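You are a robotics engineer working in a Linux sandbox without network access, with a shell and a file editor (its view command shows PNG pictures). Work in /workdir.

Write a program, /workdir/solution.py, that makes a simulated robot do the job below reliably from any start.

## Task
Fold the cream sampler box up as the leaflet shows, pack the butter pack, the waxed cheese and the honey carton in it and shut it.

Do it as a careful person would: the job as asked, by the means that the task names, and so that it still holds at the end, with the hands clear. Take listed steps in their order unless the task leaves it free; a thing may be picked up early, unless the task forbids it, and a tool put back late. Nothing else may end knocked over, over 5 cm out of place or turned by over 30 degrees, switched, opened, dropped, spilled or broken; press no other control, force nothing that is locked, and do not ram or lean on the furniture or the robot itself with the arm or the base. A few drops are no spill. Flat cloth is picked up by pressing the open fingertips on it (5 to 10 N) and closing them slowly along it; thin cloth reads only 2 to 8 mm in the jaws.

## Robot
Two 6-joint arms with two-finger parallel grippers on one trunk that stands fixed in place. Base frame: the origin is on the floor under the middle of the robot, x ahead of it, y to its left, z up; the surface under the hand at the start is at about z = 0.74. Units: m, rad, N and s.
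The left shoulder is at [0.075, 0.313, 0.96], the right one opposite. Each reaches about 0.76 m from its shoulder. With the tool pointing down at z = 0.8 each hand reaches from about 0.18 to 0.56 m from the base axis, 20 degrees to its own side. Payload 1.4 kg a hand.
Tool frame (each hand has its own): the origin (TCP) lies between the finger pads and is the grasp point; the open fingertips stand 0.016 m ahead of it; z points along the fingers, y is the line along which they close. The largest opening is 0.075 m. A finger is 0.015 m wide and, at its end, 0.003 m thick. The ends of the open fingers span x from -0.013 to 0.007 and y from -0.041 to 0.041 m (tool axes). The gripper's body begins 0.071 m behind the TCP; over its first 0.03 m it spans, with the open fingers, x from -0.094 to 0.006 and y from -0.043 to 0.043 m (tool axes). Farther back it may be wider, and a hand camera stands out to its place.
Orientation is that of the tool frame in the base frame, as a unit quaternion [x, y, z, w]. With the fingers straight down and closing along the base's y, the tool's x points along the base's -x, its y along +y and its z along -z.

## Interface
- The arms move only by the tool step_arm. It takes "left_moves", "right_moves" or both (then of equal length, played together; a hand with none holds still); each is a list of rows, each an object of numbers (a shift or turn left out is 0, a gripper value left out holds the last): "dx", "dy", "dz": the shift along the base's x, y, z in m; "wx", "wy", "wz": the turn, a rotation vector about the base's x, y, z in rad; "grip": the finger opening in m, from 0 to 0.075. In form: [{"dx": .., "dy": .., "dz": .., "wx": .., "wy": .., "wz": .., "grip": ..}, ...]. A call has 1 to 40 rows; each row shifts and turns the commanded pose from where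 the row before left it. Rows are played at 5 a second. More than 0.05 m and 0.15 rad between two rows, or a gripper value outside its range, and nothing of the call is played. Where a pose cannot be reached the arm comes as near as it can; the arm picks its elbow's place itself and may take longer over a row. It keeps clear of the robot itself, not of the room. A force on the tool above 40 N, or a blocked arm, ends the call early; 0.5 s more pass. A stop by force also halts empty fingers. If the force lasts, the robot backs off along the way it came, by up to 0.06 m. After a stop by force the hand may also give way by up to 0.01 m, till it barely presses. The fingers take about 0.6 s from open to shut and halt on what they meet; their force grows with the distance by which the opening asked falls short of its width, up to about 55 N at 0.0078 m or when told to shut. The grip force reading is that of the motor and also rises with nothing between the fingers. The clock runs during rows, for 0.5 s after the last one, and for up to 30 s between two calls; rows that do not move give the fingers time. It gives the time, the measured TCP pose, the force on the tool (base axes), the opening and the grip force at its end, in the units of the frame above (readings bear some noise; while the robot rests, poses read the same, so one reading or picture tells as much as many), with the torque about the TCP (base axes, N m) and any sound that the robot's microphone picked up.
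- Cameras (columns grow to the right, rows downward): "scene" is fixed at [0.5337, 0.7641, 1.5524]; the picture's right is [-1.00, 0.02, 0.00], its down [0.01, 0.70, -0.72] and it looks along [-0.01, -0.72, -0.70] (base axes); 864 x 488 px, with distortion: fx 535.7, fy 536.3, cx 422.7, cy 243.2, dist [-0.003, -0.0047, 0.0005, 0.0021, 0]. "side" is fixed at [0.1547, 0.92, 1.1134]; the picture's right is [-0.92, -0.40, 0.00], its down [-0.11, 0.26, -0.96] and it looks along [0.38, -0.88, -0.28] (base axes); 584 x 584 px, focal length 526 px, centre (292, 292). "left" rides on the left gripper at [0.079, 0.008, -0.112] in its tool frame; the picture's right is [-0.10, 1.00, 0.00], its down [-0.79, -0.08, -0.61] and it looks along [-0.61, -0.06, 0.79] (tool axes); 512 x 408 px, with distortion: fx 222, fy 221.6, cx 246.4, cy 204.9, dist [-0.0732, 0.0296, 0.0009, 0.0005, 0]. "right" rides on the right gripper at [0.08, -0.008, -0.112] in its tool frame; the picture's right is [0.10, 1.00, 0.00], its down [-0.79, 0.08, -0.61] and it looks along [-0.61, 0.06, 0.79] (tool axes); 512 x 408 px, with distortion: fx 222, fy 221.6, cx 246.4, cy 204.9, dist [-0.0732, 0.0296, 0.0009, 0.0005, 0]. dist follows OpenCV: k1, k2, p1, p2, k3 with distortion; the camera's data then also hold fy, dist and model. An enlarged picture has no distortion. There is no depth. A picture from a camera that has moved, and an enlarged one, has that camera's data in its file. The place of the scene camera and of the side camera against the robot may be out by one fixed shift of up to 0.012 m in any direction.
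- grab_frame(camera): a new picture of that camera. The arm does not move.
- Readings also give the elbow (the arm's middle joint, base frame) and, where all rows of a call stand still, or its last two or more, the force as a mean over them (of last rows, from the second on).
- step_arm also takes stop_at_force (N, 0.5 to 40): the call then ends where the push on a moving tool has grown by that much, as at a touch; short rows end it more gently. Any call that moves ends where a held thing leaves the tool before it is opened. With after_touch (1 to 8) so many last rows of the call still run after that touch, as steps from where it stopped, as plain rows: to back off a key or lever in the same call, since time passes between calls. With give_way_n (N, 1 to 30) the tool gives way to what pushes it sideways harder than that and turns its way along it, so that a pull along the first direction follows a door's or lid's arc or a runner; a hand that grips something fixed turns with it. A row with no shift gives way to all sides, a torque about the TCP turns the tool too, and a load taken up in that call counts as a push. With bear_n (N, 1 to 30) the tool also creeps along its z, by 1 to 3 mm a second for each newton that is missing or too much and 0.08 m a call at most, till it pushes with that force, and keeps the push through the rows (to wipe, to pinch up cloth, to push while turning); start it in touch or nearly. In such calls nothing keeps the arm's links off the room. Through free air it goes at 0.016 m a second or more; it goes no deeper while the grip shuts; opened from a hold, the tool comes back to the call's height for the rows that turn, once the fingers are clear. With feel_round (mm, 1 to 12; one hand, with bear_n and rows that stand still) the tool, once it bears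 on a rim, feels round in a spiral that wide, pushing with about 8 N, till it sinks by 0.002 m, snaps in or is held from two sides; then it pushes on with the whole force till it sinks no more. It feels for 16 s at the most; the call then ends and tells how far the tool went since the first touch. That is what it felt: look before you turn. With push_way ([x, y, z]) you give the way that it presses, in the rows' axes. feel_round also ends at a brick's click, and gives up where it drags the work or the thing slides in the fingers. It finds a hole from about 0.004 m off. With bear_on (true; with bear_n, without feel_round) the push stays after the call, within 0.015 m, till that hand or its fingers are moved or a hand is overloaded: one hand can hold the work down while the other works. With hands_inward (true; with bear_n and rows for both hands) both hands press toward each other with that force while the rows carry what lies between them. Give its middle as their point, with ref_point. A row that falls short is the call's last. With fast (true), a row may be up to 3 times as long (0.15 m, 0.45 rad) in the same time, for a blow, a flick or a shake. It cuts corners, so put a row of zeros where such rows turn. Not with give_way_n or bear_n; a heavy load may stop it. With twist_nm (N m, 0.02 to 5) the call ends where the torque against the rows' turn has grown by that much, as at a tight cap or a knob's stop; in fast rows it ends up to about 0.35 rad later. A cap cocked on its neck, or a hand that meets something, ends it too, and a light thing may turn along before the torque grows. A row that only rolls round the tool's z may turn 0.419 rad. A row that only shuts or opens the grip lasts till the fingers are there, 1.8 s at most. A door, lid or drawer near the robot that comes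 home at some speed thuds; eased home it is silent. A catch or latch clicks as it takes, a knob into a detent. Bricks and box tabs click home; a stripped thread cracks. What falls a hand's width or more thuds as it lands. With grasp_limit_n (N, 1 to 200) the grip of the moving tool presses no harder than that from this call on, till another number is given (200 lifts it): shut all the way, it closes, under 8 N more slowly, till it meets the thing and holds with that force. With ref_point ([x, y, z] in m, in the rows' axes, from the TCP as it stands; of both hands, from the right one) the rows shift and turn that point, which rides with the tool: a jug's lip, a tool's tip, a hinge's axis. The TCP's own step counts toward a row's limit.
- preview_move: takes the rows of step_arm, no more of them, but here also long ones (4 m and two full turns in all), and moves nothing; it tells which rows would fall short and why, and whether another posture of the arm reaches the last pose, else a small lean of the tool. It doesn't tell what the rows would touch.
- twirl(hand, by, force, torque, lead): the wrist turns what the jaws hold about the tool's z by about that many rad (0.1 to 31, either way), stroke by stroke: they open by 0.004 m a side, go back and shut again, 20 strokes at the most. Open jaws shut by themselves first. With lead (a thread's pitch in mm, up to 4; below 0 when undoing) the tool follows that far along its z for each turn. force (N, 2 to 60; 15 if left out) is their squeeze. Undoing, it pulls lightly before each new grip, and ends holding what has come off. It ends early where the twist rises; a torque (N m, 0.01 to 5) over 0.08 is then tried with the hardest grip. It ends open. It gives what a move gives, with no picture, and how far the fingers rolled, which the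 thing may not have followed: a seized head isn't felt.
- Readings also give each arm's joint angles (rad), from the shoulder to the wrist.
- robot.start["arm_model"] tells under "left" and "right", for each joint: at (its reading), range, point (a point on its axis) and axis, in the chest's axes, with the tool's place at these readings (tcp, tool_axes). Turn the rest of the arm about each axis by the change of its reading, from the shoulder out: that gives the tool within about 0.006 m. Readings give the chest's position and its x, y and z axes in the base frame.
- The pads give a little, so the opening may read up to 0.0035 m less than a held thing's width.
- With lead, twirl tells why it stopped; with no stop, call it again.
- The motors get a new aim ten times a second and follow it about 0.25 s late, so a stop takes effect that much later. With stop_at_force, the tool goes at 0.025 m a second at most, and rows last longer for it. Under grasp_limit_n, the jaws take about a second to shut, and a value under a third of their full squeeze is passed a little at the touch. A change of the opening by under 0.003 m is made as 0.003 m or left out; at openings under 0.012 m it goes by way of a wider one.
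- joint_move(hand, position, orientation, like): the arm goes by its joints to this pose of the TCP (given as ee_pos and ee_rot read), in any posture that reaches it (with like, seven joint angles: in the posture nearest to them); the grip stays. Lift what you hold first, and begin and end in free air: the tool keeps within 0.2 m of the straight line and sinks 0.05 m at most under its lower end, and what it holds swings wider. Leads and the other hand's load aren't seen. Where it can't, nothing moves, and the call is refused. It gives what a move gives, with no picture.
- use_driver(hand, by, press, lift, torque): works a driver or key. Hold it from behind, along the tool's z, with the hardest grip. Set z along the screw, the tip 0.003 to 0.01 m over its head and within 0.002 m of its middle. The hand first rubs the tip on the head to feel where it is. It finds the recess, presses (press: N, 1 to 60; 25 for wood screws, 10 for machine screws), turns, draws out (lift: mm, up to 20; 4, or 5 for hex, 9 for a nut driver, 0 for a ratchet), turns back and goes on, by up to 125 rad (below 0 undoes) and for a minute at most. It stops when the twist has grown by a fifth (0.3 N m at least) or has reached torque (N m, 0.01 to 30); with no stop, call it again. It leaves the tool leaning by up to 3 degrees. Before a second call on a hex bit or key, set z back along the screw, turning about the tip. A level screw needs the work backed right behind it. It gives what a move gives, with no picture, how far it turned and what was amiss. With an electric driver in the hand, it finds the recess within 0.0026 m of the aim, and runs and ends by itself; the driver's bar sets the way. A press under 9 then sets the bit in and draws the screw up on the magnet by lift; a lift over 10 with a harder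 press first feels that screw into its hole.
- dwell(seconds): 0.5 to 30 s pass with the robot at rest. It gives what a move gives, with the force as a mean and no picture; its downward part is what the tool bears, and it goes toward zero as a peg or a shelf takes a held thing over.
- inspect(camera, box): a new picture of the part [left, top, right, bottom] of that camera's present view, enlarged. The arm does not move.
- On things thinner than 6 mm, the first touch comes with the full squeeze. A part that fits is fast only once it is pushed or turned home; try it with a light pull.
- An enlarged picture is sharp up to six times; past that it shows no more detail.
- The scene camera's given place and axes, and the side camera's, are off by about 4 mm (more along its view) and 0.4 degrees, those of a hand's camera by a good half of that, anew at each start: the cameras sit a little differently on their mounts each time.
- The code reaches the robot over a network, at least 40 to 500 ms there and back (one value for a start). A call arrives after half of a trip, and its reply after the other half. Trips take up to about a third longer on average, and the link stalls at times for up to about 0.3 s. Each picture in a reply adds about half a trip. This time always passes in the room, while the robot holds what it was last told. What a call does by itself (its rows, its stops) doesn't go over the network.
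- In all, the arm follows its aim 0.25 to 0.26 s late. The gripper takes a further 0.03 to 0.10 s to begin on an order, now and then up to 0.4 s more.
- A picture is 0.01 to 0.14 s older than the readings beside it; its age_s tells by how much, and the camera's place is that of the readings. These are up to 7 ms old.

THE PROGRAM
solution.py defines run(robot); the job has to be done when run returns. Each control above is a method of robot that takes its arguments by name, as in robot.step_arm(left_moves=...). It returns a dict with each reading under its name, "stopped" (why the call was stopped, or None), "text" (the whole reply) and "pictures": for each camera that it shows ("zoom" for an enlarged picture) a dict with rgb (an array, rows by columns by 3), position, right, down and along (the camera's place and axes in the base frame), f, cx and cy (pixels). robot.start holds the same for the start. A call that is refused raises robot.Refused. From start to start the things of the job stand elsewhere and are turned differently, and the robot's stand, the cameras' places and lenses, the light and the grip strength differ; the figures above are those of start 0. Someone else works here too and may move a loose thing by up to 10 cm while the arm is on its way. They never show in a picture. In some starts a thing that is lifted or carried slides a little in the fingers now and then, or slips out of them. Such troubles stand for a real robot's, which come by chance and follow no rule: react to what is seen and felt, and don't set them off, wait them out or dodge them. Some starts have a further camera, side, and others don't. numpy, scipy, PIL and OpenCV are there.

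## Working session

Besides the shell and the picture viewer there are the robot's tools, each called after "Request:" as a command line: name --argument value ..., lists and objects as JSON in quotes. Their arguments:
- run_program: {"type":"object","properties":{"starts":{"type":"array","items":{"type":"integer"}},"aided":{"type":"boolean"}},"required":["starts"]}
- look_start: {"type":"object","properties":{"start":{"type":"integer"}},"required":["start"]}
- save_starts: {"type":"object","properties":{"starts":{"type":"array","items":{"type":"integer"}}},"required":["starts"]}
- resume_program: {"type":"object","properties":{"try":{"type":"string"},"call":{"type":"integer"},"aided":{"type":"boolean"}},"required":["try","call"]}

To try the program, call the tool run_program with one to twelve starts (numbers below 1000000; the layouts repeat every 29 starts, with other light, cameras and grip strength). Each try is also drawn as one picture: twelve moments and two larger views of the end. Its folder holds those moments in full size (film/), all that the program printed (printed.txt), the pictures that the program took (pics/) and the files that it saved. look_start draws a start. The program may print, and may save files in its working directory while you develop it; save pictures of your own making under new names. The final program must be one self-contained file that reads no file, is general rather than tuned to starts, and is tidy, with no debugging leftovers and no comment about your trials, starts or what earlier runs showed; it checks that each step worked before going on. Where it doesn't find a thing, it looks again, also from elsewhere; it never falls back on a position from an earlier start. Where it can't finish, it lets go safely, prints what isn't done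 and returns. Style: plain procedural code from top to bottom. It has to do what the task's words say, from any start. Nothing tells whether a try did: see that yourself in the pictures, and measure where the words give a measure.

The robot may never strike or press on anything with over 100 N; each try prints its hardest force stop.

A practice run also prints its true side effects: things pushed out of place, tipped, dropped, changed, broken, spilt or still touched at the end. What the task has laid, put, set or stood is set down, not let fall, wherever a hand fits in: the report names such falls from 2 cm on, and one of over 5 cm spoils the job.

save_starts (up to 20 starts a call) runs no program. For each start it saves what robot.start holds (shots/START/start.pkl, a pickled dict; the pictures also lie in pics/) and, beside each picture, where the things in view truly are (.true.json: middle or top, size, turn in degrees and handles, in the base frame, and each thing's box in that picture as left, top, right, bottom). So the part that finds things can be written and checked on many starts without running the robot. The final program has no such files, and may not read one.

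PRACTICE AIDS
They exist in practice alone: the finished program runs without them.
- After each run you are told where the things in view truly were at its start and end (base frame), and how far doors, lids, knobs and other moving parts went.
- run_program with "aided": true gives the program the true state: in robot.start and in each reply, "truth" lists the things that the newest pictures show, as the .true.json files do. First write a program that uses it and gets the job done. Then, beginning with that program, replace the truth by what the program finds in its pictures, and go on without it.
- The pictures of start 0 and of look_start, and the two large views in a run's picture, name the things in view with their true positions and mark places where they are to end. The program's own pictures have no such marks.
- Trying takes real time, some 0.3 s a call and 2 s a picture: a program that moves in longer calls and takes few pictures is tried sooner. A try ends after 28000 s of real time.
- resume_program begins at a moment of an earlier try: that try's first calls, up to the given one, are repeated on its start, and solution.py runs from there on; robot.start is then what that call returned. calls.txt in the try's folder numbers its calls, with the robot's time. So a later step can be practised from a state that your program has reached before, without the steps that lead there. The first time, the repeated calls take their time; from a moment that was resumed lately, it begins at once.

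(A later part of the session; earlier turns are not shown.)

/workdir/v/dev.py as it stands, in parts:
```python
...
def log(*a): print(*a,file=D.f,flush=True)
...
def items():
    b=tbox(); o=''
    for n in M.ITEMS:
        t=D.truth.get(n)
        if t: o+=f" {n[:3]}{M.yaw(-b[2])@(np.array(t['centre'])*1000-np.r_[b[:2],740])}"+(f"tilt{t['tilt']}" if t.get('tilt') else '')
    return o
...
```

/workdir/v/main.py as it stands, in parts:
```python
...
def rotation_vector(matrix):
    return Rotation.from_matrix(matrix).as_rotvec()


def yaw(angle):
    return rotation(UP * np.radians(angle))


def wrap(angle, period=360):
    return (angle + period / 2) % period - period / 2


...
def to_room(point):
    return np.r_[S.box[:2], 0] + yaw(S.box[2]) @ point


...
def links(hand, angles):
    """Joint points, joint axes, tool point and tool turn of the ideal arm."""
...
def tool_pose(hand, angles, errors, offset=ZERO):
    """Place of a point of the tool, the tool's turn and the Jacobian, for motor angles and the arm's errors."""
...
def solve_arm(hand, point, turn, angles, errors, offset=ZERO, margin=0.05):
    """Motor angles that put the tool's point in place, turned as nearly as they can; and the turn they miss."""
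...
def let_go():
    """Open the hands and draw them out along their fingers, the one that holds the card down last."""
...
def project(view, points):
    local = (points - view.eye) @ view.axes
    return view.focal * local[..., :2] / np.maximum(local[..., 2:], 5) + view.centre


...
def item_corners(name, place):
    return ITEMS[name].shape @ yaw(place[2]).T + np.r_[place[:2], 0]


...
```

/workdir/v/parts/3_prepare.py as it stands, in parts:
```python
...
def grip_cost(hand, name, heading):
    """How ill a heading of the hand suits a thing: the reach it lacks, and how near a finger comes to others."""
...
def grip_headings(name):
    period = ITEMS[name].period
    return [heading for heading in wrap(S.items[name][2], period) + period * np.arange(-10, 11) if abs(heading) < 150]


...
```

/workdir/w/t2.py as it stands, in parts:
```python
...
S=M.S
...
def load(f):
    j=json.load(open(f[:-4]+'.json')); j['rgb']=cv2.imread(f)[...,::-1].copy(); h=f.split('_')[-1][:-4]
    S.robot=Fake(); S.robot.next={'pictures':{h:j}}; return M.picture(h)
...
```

```bash
cd /workdir && cat > w/t4.py <<'E'
import sys,os,re; sys.path.insert(0,'w')
from t2 import *
ims=[]
for r in sorted(glob.glob('runs/09[489]_start*')+glob.glob('runs/100_start*')):
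    cks=sorted(int(re.findall(r'ck_(\d+)',f)[0]) for f in glob.glob(r+'/ck_*.pkl'))
    st,d=pickle.load(open(f'{r}/ck_{cks[0]}.pkl','rb')); vars(S).update(st)
    t=d['truth']['waxed cheese']; c=np.array(t['centre'][:2])*1000+d['gauge'][:2]
    fs=[f for f in sorted(glob.glob(r+'/pics/0*.png')) if re.search('left|right',os.path.basename(f)) and 5<int(os.path.basename(f)[:3])<62]
    best=None
    for f in fs:
        v=load(f); p=M.project(v,M.item_corners('waxed cheese',np.r_[c,0]))
        if (p<0).any() or (p>(511,407)).any(): continue
        m=np.zeros(v.warm.shape,np.uint8); cv2.fillConvexPoly(m,cv2.convexHull(np.int32(p)),1)
        n=((m>0)&(v.warm<.46)).sum()
        if best is None or n>best[0]: best=(n,f,v,m,p)
    if not best: print(r,'none'); continue
    n,f,v,m,p=best; sel=(m>0)&(v.warm<.5)
    raw=cv2.imread(f)
    tb=cv2.erode(np.uint8(v.table&(cv2.dilate(m,np.ones((15,15)))==0)),np.ones((3,3)))>0
    print(r[5:],n,'cheese warm',np.percentile(v.warm[sel],[5,25,50]).round(2).tolist(),'pale',np.median(v.pale[sel]).round(2),'bright',np.percentile(v.bright[sel],[10,50,90]).round(2).tolist(),'| table warm',np.percentile(v.warm[tb],[.1,1,50,99]).round(2).tolist(),'bright',np.percentile(v.bright[tb],[1,99]).round(2).tolist(),'tint',np.round(S.tint[v.hand],2).tolist())
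E
python w/t4.py
```

```text
094_start0 1529 cheese warm [0.21, 0.23, 0.26] pale 0.82 bright [0.86, 1.18, 1.37] | table warm [0.49, 0.51, 0.56, 0.6] bright [0.74, 1.09] tint [0.9800000190734863, 0.9900000095367432, 161.61000061035156]
094_start13 1556 cheese warm [0.18, 0.19, 0.26] pale 0.78 bright [0.7, 1.11, 1.58] | table warm [0.5, 0.51, 0.56, 0.6] bright [0.6, 1.12] tint [1.0, 1.0199999809265137, 123.8499984741211]
094_start2 847 cheese warm [0.19, 0.25, 0.31] pale 0.81 bright [0.72, 1.16, 1.53] | table warm [0.49, 0.5, 0.56, 0.6] bright [0.85, 1.23] tint [0.9700000286102295, 0.9599999785423279, 123.1500015258789]
094_start3 2541 cheese warm [0.18, 0.2, 0.25] pale 0.79 bright [0.7, 1.19, 1.49] | table warm [0.5, 0.51, 0.56, 0.6] bright [0.83, 1.16] tint [0.9800000190734863, 1.0199999809265137, 166.1999969482422]
094_start4 3269 cheese warm [0.21, 0.24, 0.31] pale 0.83 bright [0.88, 1.27, 1.51] | table warm [0.5, 0.51, 0.56, 0.61] bright [0.78, 1.13] tint [1.0, 1.100000023841858, 138.4499969482422]
094_start8 1016 cheese warm [0.18, 0.21, 0.27] pale 0.81 bright [0.88, 1.2, 1.43] | table warm [0.5, 0.51, 0.56, 0.6] bright [0.84, 1.1] tint [1.0399999618530273, 1.0, 141.92999267578125]
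098_start1 986 cheese warm [0.2, 0.24, 0.33] pale 0.84 bright [0.67, 1.14, 1.55] | table warm [0.5, 0.51, 0.56, 0.62] bright [0.71, 1.16] tint [1.0299999713897705, 1.0299999713897705, 131.97999572753906]
098_start10 3230 cheese warm [0.2, 0.22, 0.31] pale 0.85 bright [0.82, 1.27, 1.51] | table warm [0.5, 0.51, 0.56, 0.6] bright [0.77, 1.17] tint [0.9900000095367432, 1.0499999523162842, 126.08000183105469]
098_start5 2370 cheese warm [0.17, 0.22, 0.26] pale 0.81 bright [0.64, 1.11, 1.46] | table warm [0.5, 0.51, 0.56, 0.6] bright [0.82, 1.15] tint [0.9100000262260437, 0.9800000190734863, 126.19999694824219]
098_start6 2292 cheese warm [0.17, 0.22, 0.27] pale 0.82 bright [0.91, 1.25, 1.42] | table warm [0.5, 0.51, 0.56, 0.6] bright [0.72, 1.15] tint [0.9800000190734863, 0.9900000095367432, 132.39999389648438]
098_start7 2825 cheese warm [0.21, 0.24, 0.35] pale 0.88 bright [0.91, 1.5, 1.72] | table warm [0.49, 0.5, 0.56, 0.6] bright [0.78, 1.17] tint [0.9300000071525574, 0.9200000166893005, 114.66999816894531]
098_start9 1670 cheese warm [0.18, 0.21, 0.24] pale 0.81 bright [0.85, 1.26, 1.4] | table warm [0.48, 0.5, 0.56, 0.6] bright [0.71, 1.15] tint [0.949999988079071, 1.0099999904632568, 100.9800033569336]
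099_start1 1000 cheese warm [0.2, 0.24, 0.32] pale 0.83 bright [0.66, 1.13, 1.55] | table warm [0.5, 0.51, 0.56, 0.62] bright [0.72, 1.17] tint [1.0299999713897705, 1.0299999713897705, 132.08999633789062]
099_start11 1723 cheese warm [0.19, 0.22, 0.25] pale 0.8 bright [0.85, 1.25, 1.39] | table warm [0.49, 0.5, 0.56, 0.6] bright [0.79, 1.09] tint [0.9800000190734863, 1.0499999523162842, 100.01000213623047]
099_start12 2460 cheese warm [0.22, 0.25, 0.29] pale 0.84 bright [0.98, 1.34, 1.48] | table warm [0.51, 0.52, 0.56, 0.6] bright [0.81, 1.17] tint [0.9100000262260437, 0.9399999976158142, 140.91000366210938]
099_start14 1043 cheese warm [0.22, 0.26, 0.37] pale 0.88 bright [1.01, 1.34, 1.55] | table warm [0.5, 0.51, 0.56, 0.61] bright [0.78, 1.14] tint [0.9399999976158142, 0.9700000286102295, 132.27000427246094]
099_start15 1663 cheese warm [0.16, 0.19, 0.25] pale 0.83 bright [0.89, 1.27, 1.5] | table warm [0.5, 0.51, 0.56, 0.6] bright [0.83, 1.14] tint [0.9599999785423279, 0.9700000286102295, 106.76000213623047]
099_start16 927 cheese warm [0.14, 0.19, 0.25] pale 0.8 bright [0.58, 0.99, 1.48] | table warm [0.49, 0.5, 0.56, 0.63] bright [0.8, 1.2] tint [1.0, 1.0199999809265137, 111.23999786376953]
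100_start11 2431 cheese warm [0.14, 0.22, 0.28] pale 0.8 bright [0.8, 1.28, 1.57] | table warm [0.49, 0.5, 0.56, 0.62] bright [0.74, 1.26] tint [0.9599999785423279, 1.059999942779541, 90.43000030517578]
100_start14 1085 cheese warm [0.21, 0.24, 0.36] pale 0.88 bright [0.98, 1.33, 1.54] | table warm [0.5, 0.51, 0.56, 0.61] bright [0.78, 1.14] tint [0.9399999976158142, 0.9700000286102295, 132.2100067138672]
100_start17 1884 cheese warm [0.19, 0.23, 0.32] pale 0.83 bright [0.94, 1.28, 1.49] | table warm [0.5, 0.51, 0.56, 0.61] bright [0.81, 1.1] tint [0.9900000095367432, 1.0299999713897705, 140.97000122070312]
100_start18 572 cheese warm [0.2, 0.23, 0.29] pale 0.8 bright [0.74, 1.09, 1.42] | table warm [0.5, 0.51, 0.56, 0.6] bright [0.83, 1.13] tint [0.9700000286102295, 0.9399999976158142, 143.97000122070312]
100_start19 475 cheese warm [0.17, 0.22, 0.26] pale 0.72 bright [0.53, 0.82, 1.27] | table warm [0.49, 0.5, 0.56, 0.64] bright [0.77, 1.34] tint [0.9800000190734863, 1.0199999809265137, 117.93000030517578]
100_start8 1385 cheese warm [0.2, 0.23, 0.26] pale 0.82 bright [0.91, 1.23, 1.36] | table warm [0.49, 0.51, 0.56, 0.61] bright [0.76, 1.06] tint [1.0, 0.9900000095367432, 136.19000244140625]
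```

```bash
cd /workdir && cat runs/100_start17/log.txt | cut -c1-200 | head -40; python v/sh.py 100_start17 t drag_blank fetch put_down | cut -c1-260 | head -40
```

```text
  21 blank FAIL right 0.1889763779527559 48
  24 blank FAIL right 0.1780821917808219 26
  27 blank FAIL right 0.6150234741784038 131
  34 blank FAIL left 0.3138075313807531 75
  34 cal [1.9 8.5 3.  2.6 1.8 2.5 2.2 1.8] gauge [3.8 7.2 0.9]
  34 cal [1.9 3.  2.6 1.7 2.6 1.8 1.1] gauge [1.1 7.2 1.1]
  near 141.0 far 663.0
  41 butter [502.9 117.7  66.9] err [-10.2   2.5] 4
  41 waxed  [273.  140.8   2.8] err [-6.1 -1.5] -7
  41 honey  [ 246.  -371.8   47. ] err [ 3.8 -6. ] 10
== 0 finding the box and the things ok n=41 t=65 cpu=4 [ 347. -151.  -23.]  
  45 waxed  [274.6 137.3  -1.2] err [-4.5 -4.9] 4
  54 butter [511.  111.1  64.6] err [-2.1 -4.1] 2
== 1 making room ok n=60 t=108 cpu=1 [ 347. -151.  -23.]  
  63 box l ok 1.00/218 [ 346.2 -147.9  338.1] err [-1.9 -4.2  0. ] 
  67 * drag_blank:942 stopped stopped in row 19 (left hand): the force on the tool passed its limit at 40 N (the readings are from after the stop); the commanded pose is now the measured one
  67 !! square_blank: stopped in row 19 (left hand): the force on the tool passed its limit at 40 N (the readings are from after the stop); the commanded pose is now the measured one
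  76 box l ok 1.00/197 [325.5 -32.  357.5] err [-5.6 -8.2  0.4] 
  85 box l ok 1.00/207 [332.9  -0.1 358.7] err [-5.2 -3.3  0.6] 
== 2 laying the box square ok n=85 t=158 cpu=1 [337.  -4.  -3.]  
  111 cal [3.5 4.6 2.7 4.  2.4 2.3 2.2 1.6 1.7 2.7 1.4 1.8 3.1 2.1 2.8] gauge [1.1 6.  1.1]
== 3 measuring the box ok n=111 t=207 cpu=2 [337.  -4.  -3.]  
  114 box l ok 1.00/208 [334.7   3.  358. ] err [-3.4  1.  -0.1] Rs=3/-0
  125 box l ok 1.00/206 [336.6   7.3 357.6] err [-2.5 -0.7 -0.5] Rs=26/18
  150 box r ok 0.95/184 [338.5   8.6 357.9] err [-0.6  0.6 -0.2] Rs=90/88
== 4 the right side ok n=150 t=298 cpu=1 [338.   2.  -3.] Rs=88 Rbe=-13 Rfe=-13 
  153 box r ok 0.93/190 [338.3   7.9 358.1] err [-0.8 -0.1  0. ] Ls=3/0
  164 box r ok 0.92/178 [339.2   2.3 358.4] err [-0.9  0.3  0.3] Ls=25/19
  189 box l ok 0.92/179 [339.8   1.9 357.9] err [-1.3 -0.1 -0.2] Ls=88/85
== 5 the left side ok n=189 t=388 cpu=1 [340.  -4.  -3.] Lfe=-8 Ls=85 Rs=87 Rbe=-13 Rfe=-13 Lbe=-8 
  192 box l ok 0.93/190 [339.1   1.2 358. ] err [-2.  -0.8 -0.1] Rbe=-13/-13
  208 box r ok 0.95/178 [336.9  -0.1 357.4] err [-1.2 -0.1  0.3] Rbe=99/95
== 6 the right back ear ok n=208 t=431 cpu=1 [337.  -6.  -4.] Lfe=-8 Ls=85 Rs=76 Rbe=95 Rfe=-13 Lbe=-8 
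  211 box r ok 0.94/179 [337.6  -0.9 357.2] err [-0.5 -0.9  0.1] Lbe=-8/-8
  227 box l ok 1.00/193 [333.6   0.7 357. ] err [-4.5 -0.3 -0.1] Lbe=96/95
== 7 the left back ear ok n=227 t=474 cpu=1 [337.  -5.  -4.] Lfe=-8 Ls=75 Rs=76 Rbe=95 Rfe=-13 Lbe=95 
  231 box r ok 0.98/195 [336.8   1.6 357.3] err [-1.3  0.6  0.2] 
  238 box r ok 0.94/296 [359.6 -47.6 449.4] err [0.5 0.4 0.3] 
== 8 turning the box ok n=238 t=500 cpu=1 [358. -54.  88.] Lfe=-8 Ls=75 Rs=88 Rbe=95 Rfe=-13 Lbe=95 
  242 box l ok 0.97/362 [358.  -47.3 448.9] err [-1.1  0.7 -0.2] Lfe=-8/-8
# 100_start17
46 fetch:841 L[-171.5 233.6 22.8] e[-1.7 -0.4 -2.8] F[0.4 0.5 1.5] w75.0 box [0. 0.] 0
47 fetch:844 L[-173.5 233.7 11.2] e[0.3 -0.4 -1.2] F[-3.2 1.6 0.4] w75.0 box [0. 0.] 0
48 fetch:846 L[-172.3 232.9 11.4] e[-0.9 0.4 -1.4] F[0.1 0.2 1.1] w53.1/10N box [0. 0.] 0
49 fetch:853 L[-263. 500.1 21.6] e[-0.6 1.6 0.4] F[-1.3 -2.2 -0.3] w53.1/10N wax[298 413 25 -35 0] box [0. 0.] 0
51 put_down:862 L[-264.4 498.9 78.6] e[0.8 2.8 1.4] F[-0.3 0.1 -2.3] w69.0 box [0. 0.] 0
55 fetch:841 L[58. 298.6 24.5] e[-2. -1.3 -4.5] F[-0.5 1.1 0.5] w75.0 box [0. 0.] 0
56 fetch:844 L[57.3 298.4 14.] e[-1.4 -1.1 -4.] F[0.9 0.2 1.] w75.0 box [0. 0.] 0
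57 fetch:846 L[56.1 297.5 10.] e[-0.2 -0.2 0.] F[2.3 0.1 0.1] w45.9/15N box [0. 0.] 0
58 fetch:853 L[-87.8 571.7 21.1] e[-0.5 0.5 0.9] F[-3.7 -2.9 -0.5] w45.9/14N but[486 412 27 -2 1] box [0. 0.] 0
60 put_down:862 L[-89.8 569.3 72.5] e[1.6 2.9 7.5] F[0.3 -1.2 -1.2] w61.9 box [0. 0.] 0
64 drag_blank:940 L[3.7 128.3 25.6] e[-3.8 5.2 -7.6] F[1.2 0.4 0.9] w0.0 box [0.2 4.6] 0
65 drag_blank:940 R[89.1 -132.1 21.3] e[-1.7 0.1 -3.3] F[0.7 -0.2 1.5] w0.0 box [0.2 4.6] 0
66 drag_blank:941 L[-4.8 134.8 1.4] e[4.8 -1.2 1.6] F[0.3 -0.4 6.2] w0.0 R[87.5 -134.2 -2.] e[-0. 2.3 5.] F[0.3 0. 2.3] w0.0 box [0.2 4.6] 0
77 drag_blank:940 L[50.1 136.4 19.3] e[-0.6 -0.1 -1.3] F[0.7 1.2 2.] w0.0 box [5.2 8.5] 0
78 drag_blank:940 R[57.7 -137.1 19.9] e[-2.2 0.4 -1.9] F[-1.9 -0.3 0.6] w0.0 box [5.2 8.5] 0
79 drag_blank:941 L[47.4 141.4 0.8] e[2.1 -5.1 2.2] F[-1.1 0.6 3.9] w0.0 R[54.2 -141.8 -2.] e[1.3 5.1 5.] F[0. -0.2 5.7] w0.0 box [5.2 8.5] 0
80 drag_blank:942 L[50.6 174.9 0.7] e[0.9 -4.1 2.3] F[0.9 -3.1 5.6] w0.0 R[79.3 -92.8 -1.6] e[-9.8 -9. 4.6] F[-1.8 -2.5 0.8] w0.0 box [11. 35.8] 1
81 drag_blank:943 L[51.4 171.8 51.1] e[0.2 -1. 1.9] F[-1.6 0.2 0.3] w0.0 R[68.1 -102.8 50.1] e[1.3 1. 2.9] F[-3.1 0.6 -0.7] w0.0 box [11. 35.8] 1
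506 fetch:841 L[147.4 423.7 23.7] e[-2.5 1.9 -3.7] F[5.6 2.5 -1.6] w75.0 box [0.9 0.6] 0
507 fetch:844 L[146.3 424.6 14.2] e[-1.4 1.1 -4.2] F[0.6 0.1 0.9] w75.0 box [0.9 0.6] 0
508 fetch:846 L[145.1 424.3 11.3] e[-0.2 1.4 -1.3] F[-0.2 -0. -0.1] w45.8/16N box [0.9 0.6] 0
509 fetch:853 L[2.2 171.1 22.9] e[0.8 -1.1 3.1] F[0.4 -0.6 -1.2] w45.8/15N but[335 165 26 -2 1] box [0.9 0.6] 0
512 put_down:862 L[0.6 1.6 77.4] e[2.4 -1.6 5.6] F[-0.6 1.5 -0.5] w61.7 box [0.9 0.6] 0
522 fetch:841 L[-41.5 420.6 21.3] e[-1.8 0.1 -1.3] F[-0.4 0.3 -0.3] w75.0 box [-0.1 -0.1] 0
523 fetch:844 L[-41.8 420.5 11.] e[-1.4 0.3 -1.] F[-0.4 0.8 0.4] w75.0 box [-0.1 -0.1] 0
524 fetch:846 L[-43.6 419.3 9.8] e[0.4 1.4 0.2] F[-0.5 0.5 0.] w53.1/10N box [-0.1 -0.1] 0
525 fetch:853 L[3.4 168.4 22.9] e[-0.4 1.6 3.1] F[-1.4 1.2 -0.4] w53.1/10N wax[337 160 28 -124 0] box [-0.1 -0.1] 0
528 put_down:862 L[2.1 54.7 77.] e[0.9 -0.7 6.] F[-0.5 1.5 -0.3] w69.0 box [-0.1 -0.1] 0
```

```bash
cd /workdir && ls runs/100_start17; grep -n -i -E "honey|someone|moved" runs/100_start17/*.txt | grep -v -E "^runs/100_start17/(log|trace)" | head; grep -n "hon\[" runs/100_start17/trace.txt | cut -c1-250
```

```text
calls.txt
ck_111.pkl
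ck_150.pkl
ck_189.pkl
ck_208.pkl
ck_227.pkl
ck_238.pkl
ck_254.pkl
ck_270.pkl
ck_406.pkl
ck_41.pkl
ck_423.pkl
ck_442.pkl
ck_452.pkl
ck_476.pkl
ck_499.pkl
ck_515.pkl
ck_531.pkl
ck_60.pkl
ck_703.pkl
ck_85.pkl
film
film.png
log.txt
pics
printed.txt
solution.py
trace.txt
1:1 let_go:322 R[-128.9 -228.3  258.3] e[-0.3 -0.2  0.4] F[ 0.7 -0.6  0.7] w75.0 but[512 108  16  63   0] wax[278 135  16 -35   0] hon[ 241 -373   16  -53    0] box [-103. -151.] -23 
459:536 hover_over:828 R[ -79.  -370.4   71.4] e[-0.3  0.2 -1.4] F[-1.6  1.7  1.2] w75.0 hon[ 199 -333   16  -53    0] box [-0.1  0.4] 0 
460:537 hover_over:829 R[ -79.7 -370.4   70.7] e[ 0.4  0.2 -0.7] F[0.3 0.3 0.6] w75.0 hon[ 188 -323   16  -53    0] box [-0.1  0.4] 0 
```

```bash
cd /workdir && sed -n 64,70p runs/100_start17/calls.txt | cut -c1-400; python v/sh.py 100_start18 t 530 580 | cut -c1-250; grep -A14 "== 17" runs/100_start18/log.txt | cut -c1-220
```

```text
64 116.4 s step_arm
65 118.7 s step_arm
66 120.0 s step_arm
67 124.6 s step_arm
68 126.1 s step_arm
69 128.4 s step_arm
70 129.9 s step_arm
# 100_start18
530 fetch:853 L[0.7 171. 22.9] e[2.3 -1. 3.1] F[1.5 0.4 -3.5] w45.8/14N but[331 175 24 -179 1] box [-0.6 -0.7] 0
531 pack:1356 L[3.5 1. 57.3] e[-0.5 -1. 0.7] F[0.4 0.4 -0.5] w45.8/14N but[336 5 57 -179 0] box [-0.6 -0.7] 0
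532 pack:1357 L[3. 0.1 18.9] e[-0. -0.1 -5.9] F[-2.4 3.1 5.9] w45.8/14N but[336 4 19 -179 0] box [-0.6 -0.7] 0
533 put_down:862 L[1.6 2.6 77.4] e[1.4 -2.6 5.6] F[0.2 0.5 -0.7] w61.8 box [-0.6 -0.7] 0
534 watch_box:909 L[-20. 50.3 246.5] e[-0. -0.3 3.5] F[0.3 -1.3 -0.2] w0.0 box [-0.6 -0.7] 0
535 watch_box:909 L[-19.9 50.3 246.5] e[-0.1 -0.3 3.5] F[-0.2 -1. -0.3] w0.0 box [-0.6 -0.7] 0
537 watch_box:909 L[-19.8 50.8 246.8] e[-0. -0.8 3.2] F[0.6 -0.7 0.] w0.0 box [-1.5 -2.] 0
538 watch_box:909 L[-19.9 50.7 246.8] e[0.1 -0.7 3.2] F[0.5 -0.9 0.3] w0.0 box [-1.5 -2.] 0
540 hover_over:828 L[37.8 421.9 72.6] e[-1.2 -0.3 -2.6] F[1.1 -0.4 0.3] w74.8 box [-1.4 -2.1] 0
541 hover_over:829 L[37.8 421.5 72.8] e[-1.2 0.1 -2.8] F[-0.2 0.2 0.4] w74.8 box [-1.4 -2.1] 0
543 fetch:841 L[37.6 421.3 22.8] e[-1.3 -0.1 -2.8] F[1.3 0.4 0.8] w74.8 wax[318 371 16 -145 0] box [-1.4 -2.1] 0
544 fetch:844 L[37.5 421.3 12.6] e[-1.2 -0.1 -2.6] F[-0.1 0.6 0.] w74.8 box [-1.4 -2.1] 0
545 fetch:846 L[36.5 421.2 11.2] e[-0.2 0. -1.2] F[-0.2 -0.4 0.3] w0.0 box [-1.4 -2.1] 0
546 let_go:322 R[-37.8 -337. 228.3] e[-0.9 -1.2 1.7] F[-0. -0.9 0.1] w0.0 box [-1.4 -2.1] 0
547 let_go:322 L[36.5 421.2 11.2] e[-0.2 0. -1.2] F[1.5 -0.6 0.6] w0.0 box [-1.4 -2.1] 0
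548 let_go:327 L[34.7 421.7 127.9] e[1.6 -0.4 3.3] F[0.7 -0.5 -0.4] w0.0 box [-1.4 -2.1] 0
551 watch_box:909 L[-19.6 50.3 250.7] e[-0.3 -0.2 -0.7] F[-2.9 2.3 -1.6] w0.0 box [-1.4 -2.1] 0
552 watch_box:909 L[-19.5 50.4 250.8] e[-0.4 -0.3 -0.8] F[-1.6 1.9 0.2] w0.0 box [-1.4 -2.1] 0
554 hover_over:828 L[38.9 422.2 72.2] e[-2.5 0.1 -2.2] F[-0.5 -1.1 0.8] w75.0 box [-0.1 -1.1] 0
555 hover_over:829 L[39. 421.8 72.5] e[-2.6 0.5 -2.5] F[-0.1 -0.3 -0.4] w75.0 box [-0.1 -1.1] 0
557 hover_over:828 L[-7.1 371.5 72.7] e[-1.7 -0.8 -2.7] F[-0.4 0.1 0.7] w75.0 box [-0.1 -1.1] 0
558 hover_over:829 L[-7.3 371.3 72.3] e[-1.4 -0.5 -2.3] F[-0.4 0.3 0.8] w75.0 box [-0.1 -1.1] 0
560 fetch:841 L[-9.8 367.8 21.] e[-0.2 -0. -1.] F[0.3 -0.2 0.6] w75.0 box [-0.1 -1.1] 0
561 fetch:844 L[-8.7 368.5 11.] e[-1.2 -0.7 -1.] F[-0.2 -0.1 1.1] w75.0 box [-0.1 -1.1] 0
562 fetch:846 L[-9.7 368.1 10.] e[-0.3 -0.3 -0.] F[-0.1 -0.7 0.4] w53.0/9N box [-0.1 -1.1] 0
563 fetch:853 L[1.6 170.8 25.4] e[1.4 -0.8 0.6] F[0.5 0.1 -0.2] w51.6/12N wax[330 174 18 127 0] box [-0.1 -1.1] 0
564 pack:1356 L[0.8 63.8 59.] e[2.2 -3.8 -1.] F[-1. 0.3 -1.4] w51.6/12N but[342 -61 19 -174 0] wax[330 67 51 127 1] box [6.9 -67.1] 5
565 pack:1357 L[1. 62.1 25.7] e[2. -8.1 -12.7] F[-2.7 2.8 7.1] w51.6/12N wax[330 67 18 128 2] box [6.9 -67.1] 5
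566 put_down:862 L[2.4 56.9 77.7] e[0.6 -2.9 5.3] F[-0.9 0.9 -1.8] w67.6 box [6.9 -69.1] 4
567 watch_box:909 L[-19.3 49.2 247.9] e[-0.7 0.8 2.1] F[1.2 -1.3 -0.1] w0.0 box [6.9 -69.1] 4
568 watch_box:909 L[-19.3 49.1 247.8] e[-0.7 0.9 2.2] F[1.1 -0.8 0.8] w0.0 box [6.9 -69.1] 4
570 let_go:322 L[-17.4 119.1 247.8] e[-0.6 0.9 2.2] F[2.4 -1.2 0.3] w0.0 box [-1.2 -1.] 0
571 let_go:322 R[-72.9 -270.4 227.1] e[-1.7 -0.8 0.6] F[0.2 0.1 0.5] w0.0 box [-1.2 -1.] 0
574 watch_box:909 L[-16.5 51.8 249.8] e[0.7 -0.3 0.2] F[-4.4 4.7 -2.1] w0.0 box [-1.2 -1.] 0
575 watch_box:909 L[-16.1 52.2 250.] e[0.4 -0.7 0.] F[-0.3 0.7 -0.7] w0.0 box [-1.2 -1.] 0
577 hover_over:828 L[5.8 121.6 71.4] e[0.4 1.4 -1.4] F[0.7 -0.8 1.8] w75.0 box [0.3 0.1] 0
578 hover_over:829 L[5.9 121.8 71.5] e[0.3 1.3 -1.5] F[0.5 0.8 0.4] w75.0 box [0.3 0.1] 0
580 hover_over:828 L[3.5 135.9 71.7] e[0.4 1.2 -1.7] F[-0.4 -1.1 0.9] w75.0 box [0.3 0.1] 0
== 17 packing the butter pack ok n=536 t=1175 cpu=1 [330.   2.   1.] Rfe=90 wt=88 fw=89 iw=91 Rs=90 Lfe=90 Rbe=95 bw=16 Ls=90 Lbe=95 Rw=97 Lw=97 fl=56  but[ 6.   1.9 19. ] wax[ 41.4 422.3  16. ] hon[  97.1 -397.8   16. ]
  539 box l ok 0.90/286 [327.7  -1.7   0.2] err [ 1.4  2.1 -0.2] 
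  542 waxed  [362.7 419.6   1.6] err [2.4 0.4] -3
  545 !! pack: the waxed cheese is not in the fingers
  553 box l ok 0.93/301 [326.4  -2.7   0. ] err [ 0.1  1.1 -0.4] 
  559 waxed  [316.4 365.1   1.6] err [ 2.1 -0.1] -3
  569 box l ok 0.92/274 [334.4 -70.7   4.8] err [1.1 1.1 0.5] 
  569 !! pack: the waxed cheese is not in its place
  576 box l ok 0.91/284 [333.  -71.9   4.6] err [-0.3 -0.1  0.2] 
  582 waxed  [326.   63.8   8.2] err [0.7 1.5] 0
  583 !! pack: a finger has landed on the waxed cheese
  591 box l ok 0.87/272 [334.  -73.3   4.6] err [-0.4 -1.5  0.2] 
  594 waxed  [326.3  63.4  -0.5] err [1.  1.1] 7
  595 !! pack: a finger has landed on the waxed cheese
== 18 packing the waxed cheese FAILED n=600 t=1301 cpu=2 [338. -67.   5.] Rfe=90 wt=88 fw=89 iw=91 Rs=90 Lfe=90 Rbe=95 bw=17 Ls=92 Lbe=95 Rw=97 Lw=97 fl=56  but[ 5.2  2.6 19. ] wax[  2.8 135.3  16. ] hon[  67.1 -334.1   
```

```bash
cd /workdir && grep -E "honey|butter|waxed|near|== (0|1|18|19) |!!" runs/100_start8/log.txt | cut -c1-220; grep "hon\[" runs/100_start8/trace.txt | cut -c1-250
```

```text
  near 288.0 far 798.0
  42 butter [514.1 127.4  71.6] err [-4.4 -1.6] 3
  42 waxed  [415.7 191.5   0.8] err [-5.8 -4.5] 7
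  42 honey  [ 552.2 -486.    38.2] err [1.8 4. ] 0
== 0 finding the box and the things ok n=42 t=62 cpu=3 [ 524. -144.  245.]  
  46 waxed  [421.1 188.5   0.4] err [-0.4 -7.4] 6
  55 butter [521.  122.1  69.3] err [ 2.5 -6.9] 0
== 1 making room ok n=61 t=103 cpu=1 [ 524. -144.  245.]  
  484 butter [531.7 419.4  -0.5] err [-2.5  0.4] 0
== 17 packing the butter pack ok n=494 t=966 cpu=1 [334.  -3.   0.] Rw=97 Rbe=94 fl=52 bw=16 Rfe=90 Rs=90 Lw=98 Lbe=94 fw=89 Ls=89 wt=88 iw=91 Lfe=90  but[ 5.  5. 19.] wax[ 82. 424.  16.] hon[ 211. -490.   16.]
  500 waxed  [419.4 419.5  -0.3] err [-5.7 -1.5] 6
== 18 packing the waxed cheese ok n=510 t=998 cpu=1 [334.  -3.   0.] Rw=97 Rbe=94 fl=52 bw=16 Rfe=90 Rs=90 Lw=98 Lbe=94 fw=89 Ls=89 wt=88 iw=91 Lfe=90  but[ 5.  5. 19.] wax[ 3. 59. 19.] hon[ 211. -490.   16.]
  517 honey  [ 555.1 -494.2   38.5] err [ 0.9 -1.3] 1
  520 !! pack: the right hand cannot reach there
  532 honey  [ 556.8 -495.    38.2] err [ 1.7 -1. ] 0
  535 !! pack: the right hand cannot reach there
  547 honey  [ 557.6 -497.4   37.7] err [ 1.4 -1.4] 0
  550 !! pack: the right hand cannot reach there
  562 honey  [ 558.4 -498.2   37.5] err [ 1.3 -1.2] 0
  565 !! pack: the right hand cannot reach there
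== 19 packing the honey carton FAILED n=570 t=1112 cpu=3 [334.  -3.   0.] Rw=97 Rbe=94 fl=52 bw=16 Rfe=90 Rs=90 Lw=98 Lbe=94 fw=89 Ls=89 wt=88 iw=91 Lfe=90  but[ 5.  5. 19.] wax[ 3. 59. 19.] hon[ 215. -495.   16.]
1 let_go:322 L[-176.5   34.6  193.2] e[-0.1  0.   0. ] F[-0.7 -0.4  0. ] w74.9 but[ 513  126   16 -111    0] wax[416 193  16  99   0] hon[ 545 -493   16  -52    0] box [  74. -144.] -115 
535 fetch:846 R[ 218.8 -491.3    9.7] e[-0.  -0.6  0.3] F[-0.5  1.  -0.3] w53.8/16N hon[ 547 -496   16  -52    0] box [ 2.  -1.3] 1 
```

```bash
cd /workdir && python v/sh.py 100_start8 t 514 521 | cut -c1-200; cat > w/t5.py <<'E'
import sys; sys.path.insert(0,'w')
from t2 import *
st,d=pickle.load(open('runs/100_start8/ck_510.pkl','rb')); vars(S).update(st)
S.items['honey carton']=np.array([555.1,-494.2,38.5]); hand='right'; name='honey carton'
for h in M.grip_headings(name): print(h,M.grip_cost(hand,name,h))
heading=min(M.grip_headings(name),key=lambda a:M.grip_cost(hand,name,a))
start=np.r_[S.items[name][:2],10]
ang,miss=M.solve_arm(hand,start,M.yaw(heading)@M.DOWN,np.array([0,.5,1.4,1.2,1.57,0]),S.errors[hand],M.TIP)
np.set_printoptions(precision=2)
print(ang,miss,S.arm[hand].limits)
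turn=M.tool_pose(hand,ang,S.errors[hand])[1]
end=M.to_room(np.array([3,-170,14.])); final=M.wrap(S.box[2])+90
for p in np.linspace(0,1,18):
    pt=start+(end-start)*p+12*M.UP; t=M.yaw(p*(final-heading))@turn
    ang,miss=M.solve_arm(hand,pt,t,ang,S.errors[hand],M.TIP)
    print(round(p,2),ang,round(miss,1),np.linalg.norm(M.tool_pose(hand,ang,S.errors[hand],M.TIP)[0]-pt).round(1))
E
python w/t5.py
```

```text
# 100_start8
514 stand_by:302 L[-53.3 339.6 228.9] e[-0.8 0.5 1.1] F[1.2 -0.2 1.] w0.0 box [0.1 -2.8] 0
515 hover_over:828 R[211.6 -485.5 72.9] e[-1. 0.3 -2.9] F[-0.8 -0.2 1.7] w74.9 box [0.1 -2.8] 0
516 hover_over:829 R[211.5 -486. 73.2] e[-0.9 0.9 -3.2] F[-0.3 -0.3 0.3] w74.9 box [0.1 -2.8] 0
518 fetch:841 R[215.4 -493. 24.3] e[-1.9 -0.3 -4.3] F[-0.8 -0.5 0.8] w74.9 box [0.1 -2.8] 0
519 fetch:844 R[213.5 -492.3 13.] e[-0. -1.1 -3.] F[-1.8 1.2 1.2] w74.9 box [0.1 -2.8] 0
520 fetch:846 R[212.2 -493.1 11.1] e[1.3 -0.3 -1.1] F[-1.9 1.8 0.5] w53.8/18N box [0.1 -2.8] 0
521 let_go:322 R[213. -493.5 11.4] e[0.5 0.1 -1.4] F[-2.4 1.3 -0.4] w74.6 box [0.1 -2.8] 0
-141.5 4.71717693293934
-51.5 13.009412816009236
38.5 9.23847278469433
128.5 35.99190553121984
[-0.45  1.25  0.71  1.25  1.56  1.99] 0.000510266272673041 [[-2.58 -1.54  0.03 -1.54  0.03 -2.06]
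 [ 3.02  2.06  3.05  1.54  3.11  2.06]]
0.0 [-0.45  1.23  0.68  1.29  1.56  2.  ] 0.0 0.0
0.06 [-0.43  1.16  0.83  1.21  1.56  1.77] 0.0 0.0
0.12 [-0.41  1.1   0.94  1.16  1.56  1.56] 0.0 0.0
0.18 [-0.38  1.06  1.03  1.12  1.56  1.35] 0.0 0.0
0.24 [-0.35  1.01  1.12  1.08  1.56  1.15] 0.0 0.0
0.29 [-0.31  0.97  1.19  1.04  1.56  0.95] 0.0 0.0
0.35 [-0.26  0.93  1.27  1.    1.56  0.75] 0.0 0.0
0.41 [-0.21  0.89  1.35  0.97  1.56  0.57] 0.0 0.0
0.47 [-0.16  0.85  1.42  0.93  1.56  0.39] 0.0 0.0
0.53 [-0.09  0.81  1.5   0.9   1.55  0.21] 0.0 0.0
0.59 [-0.03  0.77  1.57  0.87  1.55  0.04] 0.0 0.0
0.65 [ 0.04  0.73  1.65  0.83  1.55 -0.13] 0.0 0.0
0.71 [ 0.12  0.69  1.72  0.8   1.55 -0.29] 0.0 0.0
0.76 [ 0.19  0.65  1.79  0.77  1.55 -0.46] 0.0 0.0
0.82 [ 0.27  0.62  1.85  0.75  1.55 -0.61] 0.0 0.0
0.88 [ 0.35  0.58  1.91  0.72  1.55 -0.77] 0.0 0.0
0.94 [ 0.44  0.55  1.97  0.7   1.55 -0.92] 0.0 0.0
1.0 [ 0.52  0.52  2.02  0.68  1.55 -1.08] 0.0 0.0
```

```bash
cd /workdir && cp solution.py w/stub.py && cat > solution.py <<'E'
import sys; sys.path.insert(0,'/workdir/v')
import dev, numpy as np, re
M=dev.M; S=M.S
def probe():
    M.let_go()
    hand='right'
    for y in (-450,-380,-320,-250,-180,-100):
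        for x in (170,200,230,260):
            o=[]
            for h in (-120,-90,-60,-30,0,30,60,90):
                res=''
                for z in (70,10):
                    pt=np.array([x,y,z],float); t=M.yaw(h)@M.DOWN
                    ang,miss=M.solve_arm(hand,pt,t,np.array([0,.5,1.4,1.2,1.57,0]),M.IDEAL,M.TIP)
                    if miss>3: res+='k'; continue
                    tcp,turn=M.links(hand,ang)[2:]
                    a=S.aim[hand].sent
                    mid=np.array([330,y,z+20.])
                    r1=np.r_[(mid-a[0])/1000,M.rotation_vector(turn@a[1].T)]; r2=np.r_[(tcp-mid)/1000,0,0,0]
                    if z==70: res+='.'; continue
                    r=S.robot.preview_move(right_moves=[dict(zip(('dx','dy','dz','wx','wy','wz'),q.tolist()),grip=.075) for q in (r1,r2)])
                    txt=r['text']
                    if x==170 and h in(0,60): dev.log(y,x,h,txt[:300])
                    res+='x' if re.search('short|cannot|not ',txt) and not re.search('[Nn]o row|every row|all rows',txt) else '.'
                o.append(res)
            dev.log(y,x,*o)
def run(robot): dev.run(robot,steps=[('x',probe)]*30,first=1,last=1,single=True)
E
```

```text
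(no output)
```

Request:
resume_program --try "100_start17" --call 60 --aided true

```text
start 17: the program ran to its end; ended at 152 s after 177 calls; force stops 0; side effects: none; picture: runs/101_start17/film.png
truly, at the start (base frame, m): cream sampler box middle [0.347, -0.151, 0.741], turned -113.0 degrees; butter pack middle [0.512, 0.108, 0.756], turned 63.0 degrees; cream sampler box inside top [0.348, -0.151, 0.743], turned -113.0 degrees; waxed cheese middle [0.278, 0.135, 0.756], turned -35.0 degrees; honey carton middle [0.241, -0.373, 0.756], turned -53.0 degrees; cream sampler box left front ear middle [0.312, 0.003, 0.741], turned to -0.0 degrees (shut 90.0, open 0.0); cream sampler box left side middle [0.397, -0.034, 0.741], turned to 0.0 degrees (shut 90.0, open 0.0); cream sampler box right side middle [0.296, -0.267, 0.741], turned to 0.0 degrees (shut 90.0, open 0.0); cream sampler box right back ear middle [0.38, -0.304, 0.741], turned to 0.0 degrees (shut 90.0, open 0.0); cream sampler box right front ear middle [0.211, -0.23, 0.741], turned to -0.0 degrees (shut 90.0, open 0.0); cream sampler box wall top middle [0.236, -0.102, 0.741], turned to -0.0 degrees (shut 90.0, open 0.0); cream sampler box front wall middle [0.262, -0.114, 0.741], turned to -0.0 degrees (shut 90.0, open 0.0); cream sampler box back wall middle [0.431, -0.187, 0.741], turned to -0.0 degrees (shut 90.0, open 0.0); cream sampler box inner wall middle [0.21, -0.091, 0.741], turned to -0.0 degrees (shut 90.0, open 0.0); cream sampler box left back ear middle [0.481, -0.071, 0.741], turned to 0.0 degrees (shut 90.0, open 0.0); cream sampler box right lid wing middle [0.468, -0.33, 0.741], turned to 0.0 degrees (shut 90.0, open 0.0)
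truly, at the end (base frame, m): cream sampler box middle [0.347, -0.151, 0.741], turned -113.0 degrees; butter pack middle [0.486, 0.412, 0.756], turned -2.0 degrees; cream sampler box inside top [0.348, -0.151, 0.743], turned -113.0 degrees; waxed cheese middle [0.299, 0.414, 0.756], turned -35.0 degrees; honey carton middle [0.241, -0.373, 0.756], turned -53.0 degrees; cream sampler box right side middle [0.296, -0.267, 0.741], turned to 0.0 degrees (shut 90.0, open 0.0); cream sampler box right back ear middle [0.38, -0.304, 0.741], turned to 0.0 degrees (shut 90.0, open 0.0); cream sampler box right front ear middle [0.211, -0.23, 0.741], turned to -0.0 degrees (shut 90.0, open 0.0); cream sampler box right lid wing middle [0.468, -0.33, 0.741], turned to 0.0 degrees (shut 90.0, open 0.0); cream sampler box back wall middle [0.431, -0.187, 0.741], turned to -0.0 degrees (shut 90.0, open 0.0); cream sampler box front wall middle [0.262, -0.114, 0.741], turned to -0.0 degrees (shut 90.0, open 0.0); cream sampler box wall top middle [0.236, -0.102, 0.741], turned to -0.0 degrees (shut 90.0, open 0.0); cream sampler box lid middle [0.511, -0.222, 0.741], turned to -0.0 degrees (shut 90.0, open 0.0); cream sampler box inner wall middle [0.21, -0.091, 0.741], turned to -0.0 degrees (shut 90.0, open 0.0); cream sampler box lid flap middle [0.587, -0.255, 0.741], turned to 0.0 degrees (shut 90.0, open 0.0); cream sampler box left side middle [0.397, -0.034, 0.741], turned to 0.0 degrees (shut 90.0, open 0.0)
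truly, parts that move: cream sampler box left front ear turns from 90 (shut) to 0 (open) degrees: -0 at the start, -0 to -0 on the way, -0 at the end; cream sampler box left side turns from 90 (shut) to 0 (open) degrees: 0 at the start, 0 to 0 on the way, 0 at the end; cream sampler box right side turns from 90 (shut) to 0 (open) degrees: 0 at the start, 0 to 0 on the way, 0 at the end; cream sampler box right back ear turns from 90 (shut) to 0 (open) degrees: 0 at the start, 0 to 0 on the way, 0 at the end; cream sampler box right front ear turns from 90 (shut) to 0 (open) degrees: -0 at the start, -0 to -0 on the way, -0 at the end; cream sampler box wall top turns from 90 (shut) to 0 (open) degrees: -0 at the start, -0 to -0 on the way, -0 at the end; cream sampler box front wall turns from 90 (shut) to 0 (open) degrees: -0 at the start, -0 to -0 on the way, -0 at the end; cream sampler box back wall turns from 90 (shut) to 0 (open) degrees: -0 at the start, -0 to -0 on the way, -0 at the end
```

```bash
cd /workdir && python v/sh.py - | cut -c1-330
```

```text
# 101_start17
  67 * probe:21 every row is in reach 
  68 * probe:21 every row is in reach 
  69 * probe:21 every row is in reach 
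-450 170 0 right hand would fall short: row 2 (row 2: the arm would meet the robot's body; short by 0.004 m and 0.0 rad; no clear posture reaches the last pose from here; it does with the tool turned by [-0.192, 0.192, 0.0] rad ab
-450 170 60 right hand would fall short: row 2 (row 2: the arm would meet the robot's body; short by 0.027 m and 0.0 rad; no clear posture reaches the last pose from here; it does with the tool turned by [-0.14, 0.506, 0.0] rad ab
-450 170 .x .. .. .. .x .x .x kk
  74 * probe:21 every row is in reach 
  75 * probe:21 every row is in reach 
  76 * probe:21 every row is in reach 
  77 * probe:21 every row is in reach 
  78 * probe:21 every row is in reach 
  79 * probe:21 every row is in reach 
-450 200 .x .. .. .. .. .. .. kk
  80 * probe:21 every row is in reach 
  81 * probe:21 every row is in reach 
  82 * probe:21 every row is in reach 
  83 * probe:21 every row is in reach 
  84 * probe:21 every row is in reach 
  85 * probe:21 every row is in reach 
  86 * probe:21 every row is in reach 
-450 230 .. .. .. .. .. .. .. kk
  87 * probe:21 every row is in reach 
  88 * probe:21 every row is in reach 
  89 * probe:21 every row is in reach 
  90 * probe:21 every row is in reach 
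  91 * probe:21 every row is in reach 
  92 * probe:21 every row is in reach 
  93 * probe:21 every row is in reach 
  94 * probe:21 every row is in reach 
-450 260 .. .. .. .. .. .. .. ..
-380 170 0 right hand would fall short: row 2 (row 2: the arm would meet the robot's body; short by 0.02 m and 0.0 rad; no clear posture reaches the last pose from here; it does with the tool turned by [-0.192, 0.192, 0.0] rad abo
-380 170 60 right hand would fall short: row 2 (row 2: the arm would meet the robot's body; short by 0.029 m and 0.0 rad; no clear posture reaches the last pose from here; it does with the tool turned by [-0.14, 0.506, 0.0] rad ab
-380 170 .x .x .x .x .x .x .x .x
  105 * probe:21 every row is in reach 
  106 * probe:21 every row is in reach 
  107 * probe:21 every row is in reach 
  108 * probe:21 every row is in reach 
  109 * probe:21 every row is in reach 
-380 200 .x .x .. .. .. .. .. .x
  112 * probe:21 every row is in reach 
  113 * probe:21 every row is in reach 
  114 * probe:21 every row is in reach 
  115 * probe:21 every row is in reach 
  116 * probe:21 every row is in reach 
  117 * probe:21 every row is in reach 
  118 * probe:21 every row is in reach 
-380 230 .x .. .. .. .. .. .. ..
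  119 * probe:21 every row is in reach 
  120 * probe:21 every row is in reach 
  121 * probe:21 every row is in reach 
  122 * probe:21 every row is in reach 
  123 * probe:21 every row is in reach 
  124 * probe:21 every row is in reach 
  125 * probe:21 every row is in reach 
  126 * probe:21 every row is in reach 
-380 260 .. .. .. .. .. .. .. ..
-320 170 0 right hand would fall short: row 2 (row 2: the arm would meet the robot's body; short by 0.038 m and 0.0 rad; no clear posture reaches the last pose from here; it does with the tool turned by [0.0, 0.262, 0.0] rad about
-320 170 60 right hand would fall short: row 2 (row 2: the arm would meet the robot's body; short by 0.029 m and 0.0 rad; no clear posture reaches the last pose from here; it does with the tool turned by [-0.14, 0.506, 0.0] rad ab
-320 170 .x .x .x .x .x .x .x .x
  137 * probe:21 every row is in reach 
  138 * probe:21 every row is in reach 
  140 * probe:21 every row is in reach 
  141 * probe:21 every row is in reach 
-320 200 .x .x .. .. .x .. .. .x
  144 * probe:21 every row is in reach 
  145 * probe:21 every row is in reach 
  146 * probe:21 every row is in reach 
  147 * probe:21 every row is in reach 
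  148 * probe:21 every row is in reach 
  149 * probe:21 every row is in reach 
  150 * probe:21 every row is in reach 
-320 230 .x .. .. .. .. .. .. ..
  151 * probe:21 every row is in reach 
  152 * probe:21 every row is in reach 
  153 * probe:21 every row is in reach 
  154 * probe:21 every row is in reach 
  155 * probe:21 every row is in reach 
  156 * probe:21 every row is in reach 
  157 * probe:21 every row is in reach 
  158 * probe:21 every row is in reach 
-320 260 .. .. .. .. .. .. .. ..
-250 170 0 right hand would fall short: row 2 (row 2: the arm would meet the robot's body; short by 0.033 m and 0.0 rad; no clear posture reaches the last pose from here; it does with the tool turned by [-0.192, 0.192, 0.0] rad ab
-250 170 60 right hand would fall short: row 2 (row 2: the arm would meet the robot's body; short by 0.029 m and 0.0 rad; no clear posture reaches the last pose from here; it does with the tool turned by [-0.14, 0.506, 0.0] rad ab
-250 170 kk .x .x .x .x .x .x .x
  167 * probe:21 every row is in reach 
  168 * probe:21 every row is in reach 
  169 * probe:21 every row is in reach 
  170 * probe:21 every row is in reach 
  171 * probe:21 every row is in reach 
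-250 200 kk .x .. .. .. .. .. .x
  173 * probe:21 every row is in reach 
  174 * probe:21 every row is in reach 
  175 * probe:21 every row is in reach 
  176 * probe:21 every row is in reach 
  177 * probe:21 every row is in reach 
  178 * probe:21 every row is in reach 
  179 * probe:21 every row is in reach 
-250 230 kk .. .. .. .. .. .. ..
  180 * probe:21 every row is in reach 
  181 * probe:21 every row is in reach 
  182 * probe:21 every row is in reach 
  183 * probe:21 every row is in reach 
  184 * probe:21 every row is in reach 
  185 * probe:21 every row is in reach 
  186 * probe:21 every row is in reach 
-250 260 kk .. .. .. .. .. .. ..
-180 170 0 right hand would fall short: row 2 (row 2: the arm would meet the robot's body; short by 0.006 m and 0.0 rad; no clear posture reaches the last pose from here; it does with the tool turned by [-0.192, 0.192, 0.0] rad ab
-180 170 60 right hand would fall short: row 2 (row 2: the arm would meet the robot's body; short by 0.029 m and 0.0 rad; no clear posture reaches the last pose from here; it does with the tool turned by [-0.14, 0.506, 0.0] rad ab
-180 170 kk kk .x .x .x .x .x .x
  194 * probe:21 every row is in reach 
  195 * probe:21 every row is in reach 
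  196 * probe:21 every row is in reach 
  197 * probe:21 every row is in reach 
  198 * probe:21 every row is in reach 
-180 200 kk .x .. .. .. .. .. .x
  200 * probe:21 every row is in reach 
  201 * probe:21 every row is in reach 
  202 * probe:21 every row is in reach 
  203 * probe:21 every row is in reach 
  204 * probe:21 every row is in reach 
  205 * probe:21 every row is in reach 
  206 * probe:21 every row is in reach 
-180 230 kk .. .. .. .. .. .. ..
  207 * probe:21 every row is in reach 
  208 * probe:21 every row is in reach 
  209 * probe:21 every row is in reach 
  210 * probe:21 every row is in reach 
  211 * probe:21 every row is in reach 
  212 * probe:21 every row is in reach 
  213 * probe:21 every row is in reach 
-180 260 kk .. .. .. .. .. .. ..
-100 170 0 right hand would fall short: row 2 (row 2: the arm would meet the robot's body; short by 0.004 m and 0.0 rad; no clear posture reaches the last pose from here; it does with the tool turned by [-0.192, 0.192, 0.0] rad ab
-100 170 60 right hand would fall short: row 2 (row 2: the arm would meet the robot's body; short by 0.029 m and 0.0 rad; no clear posture reaches the last pose from here; it does with the tool turned by [-0.14, 0.506, 0.0] rad ab
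-100 170 kk kk .x .x .x .x .x .x
  220 * probe:21 every row is in reach 
  221 * probe:21 every row is in reach 
  222 * probe:21 every row is in reach 
  223 * probe:21 every row is in reach 
  224 * probe:21 every row is in reach 
-100 200 kk kk .. .. .. .. .. .x
  226 * probe:21 every row is in reach 
  227 * probe:21 every row is in reach 
  228 * probe:21 every row is in reach 
  229 * probe:21 every row is in reach 
  230 * probe:21 every row is in reach 
  231 * probe:21 every row is in reach 
-100 230 kk kk .. .. .. .. .. ..
  232 * probe:21 every row is in reach 
  233 * probe:21 every row is in reach 
  234 * probe:21 every row is in reach 
  235 * probe:21 every row is in reach 
  236 * probe:21 every row is in reach 
  237 * probe:21 every row is in reach 
-100 260 kk kk .. .. .. .. .. ..
== 1 x ok n=237 t=115 cpu=2 [ 347. -151.  -23.]  
```

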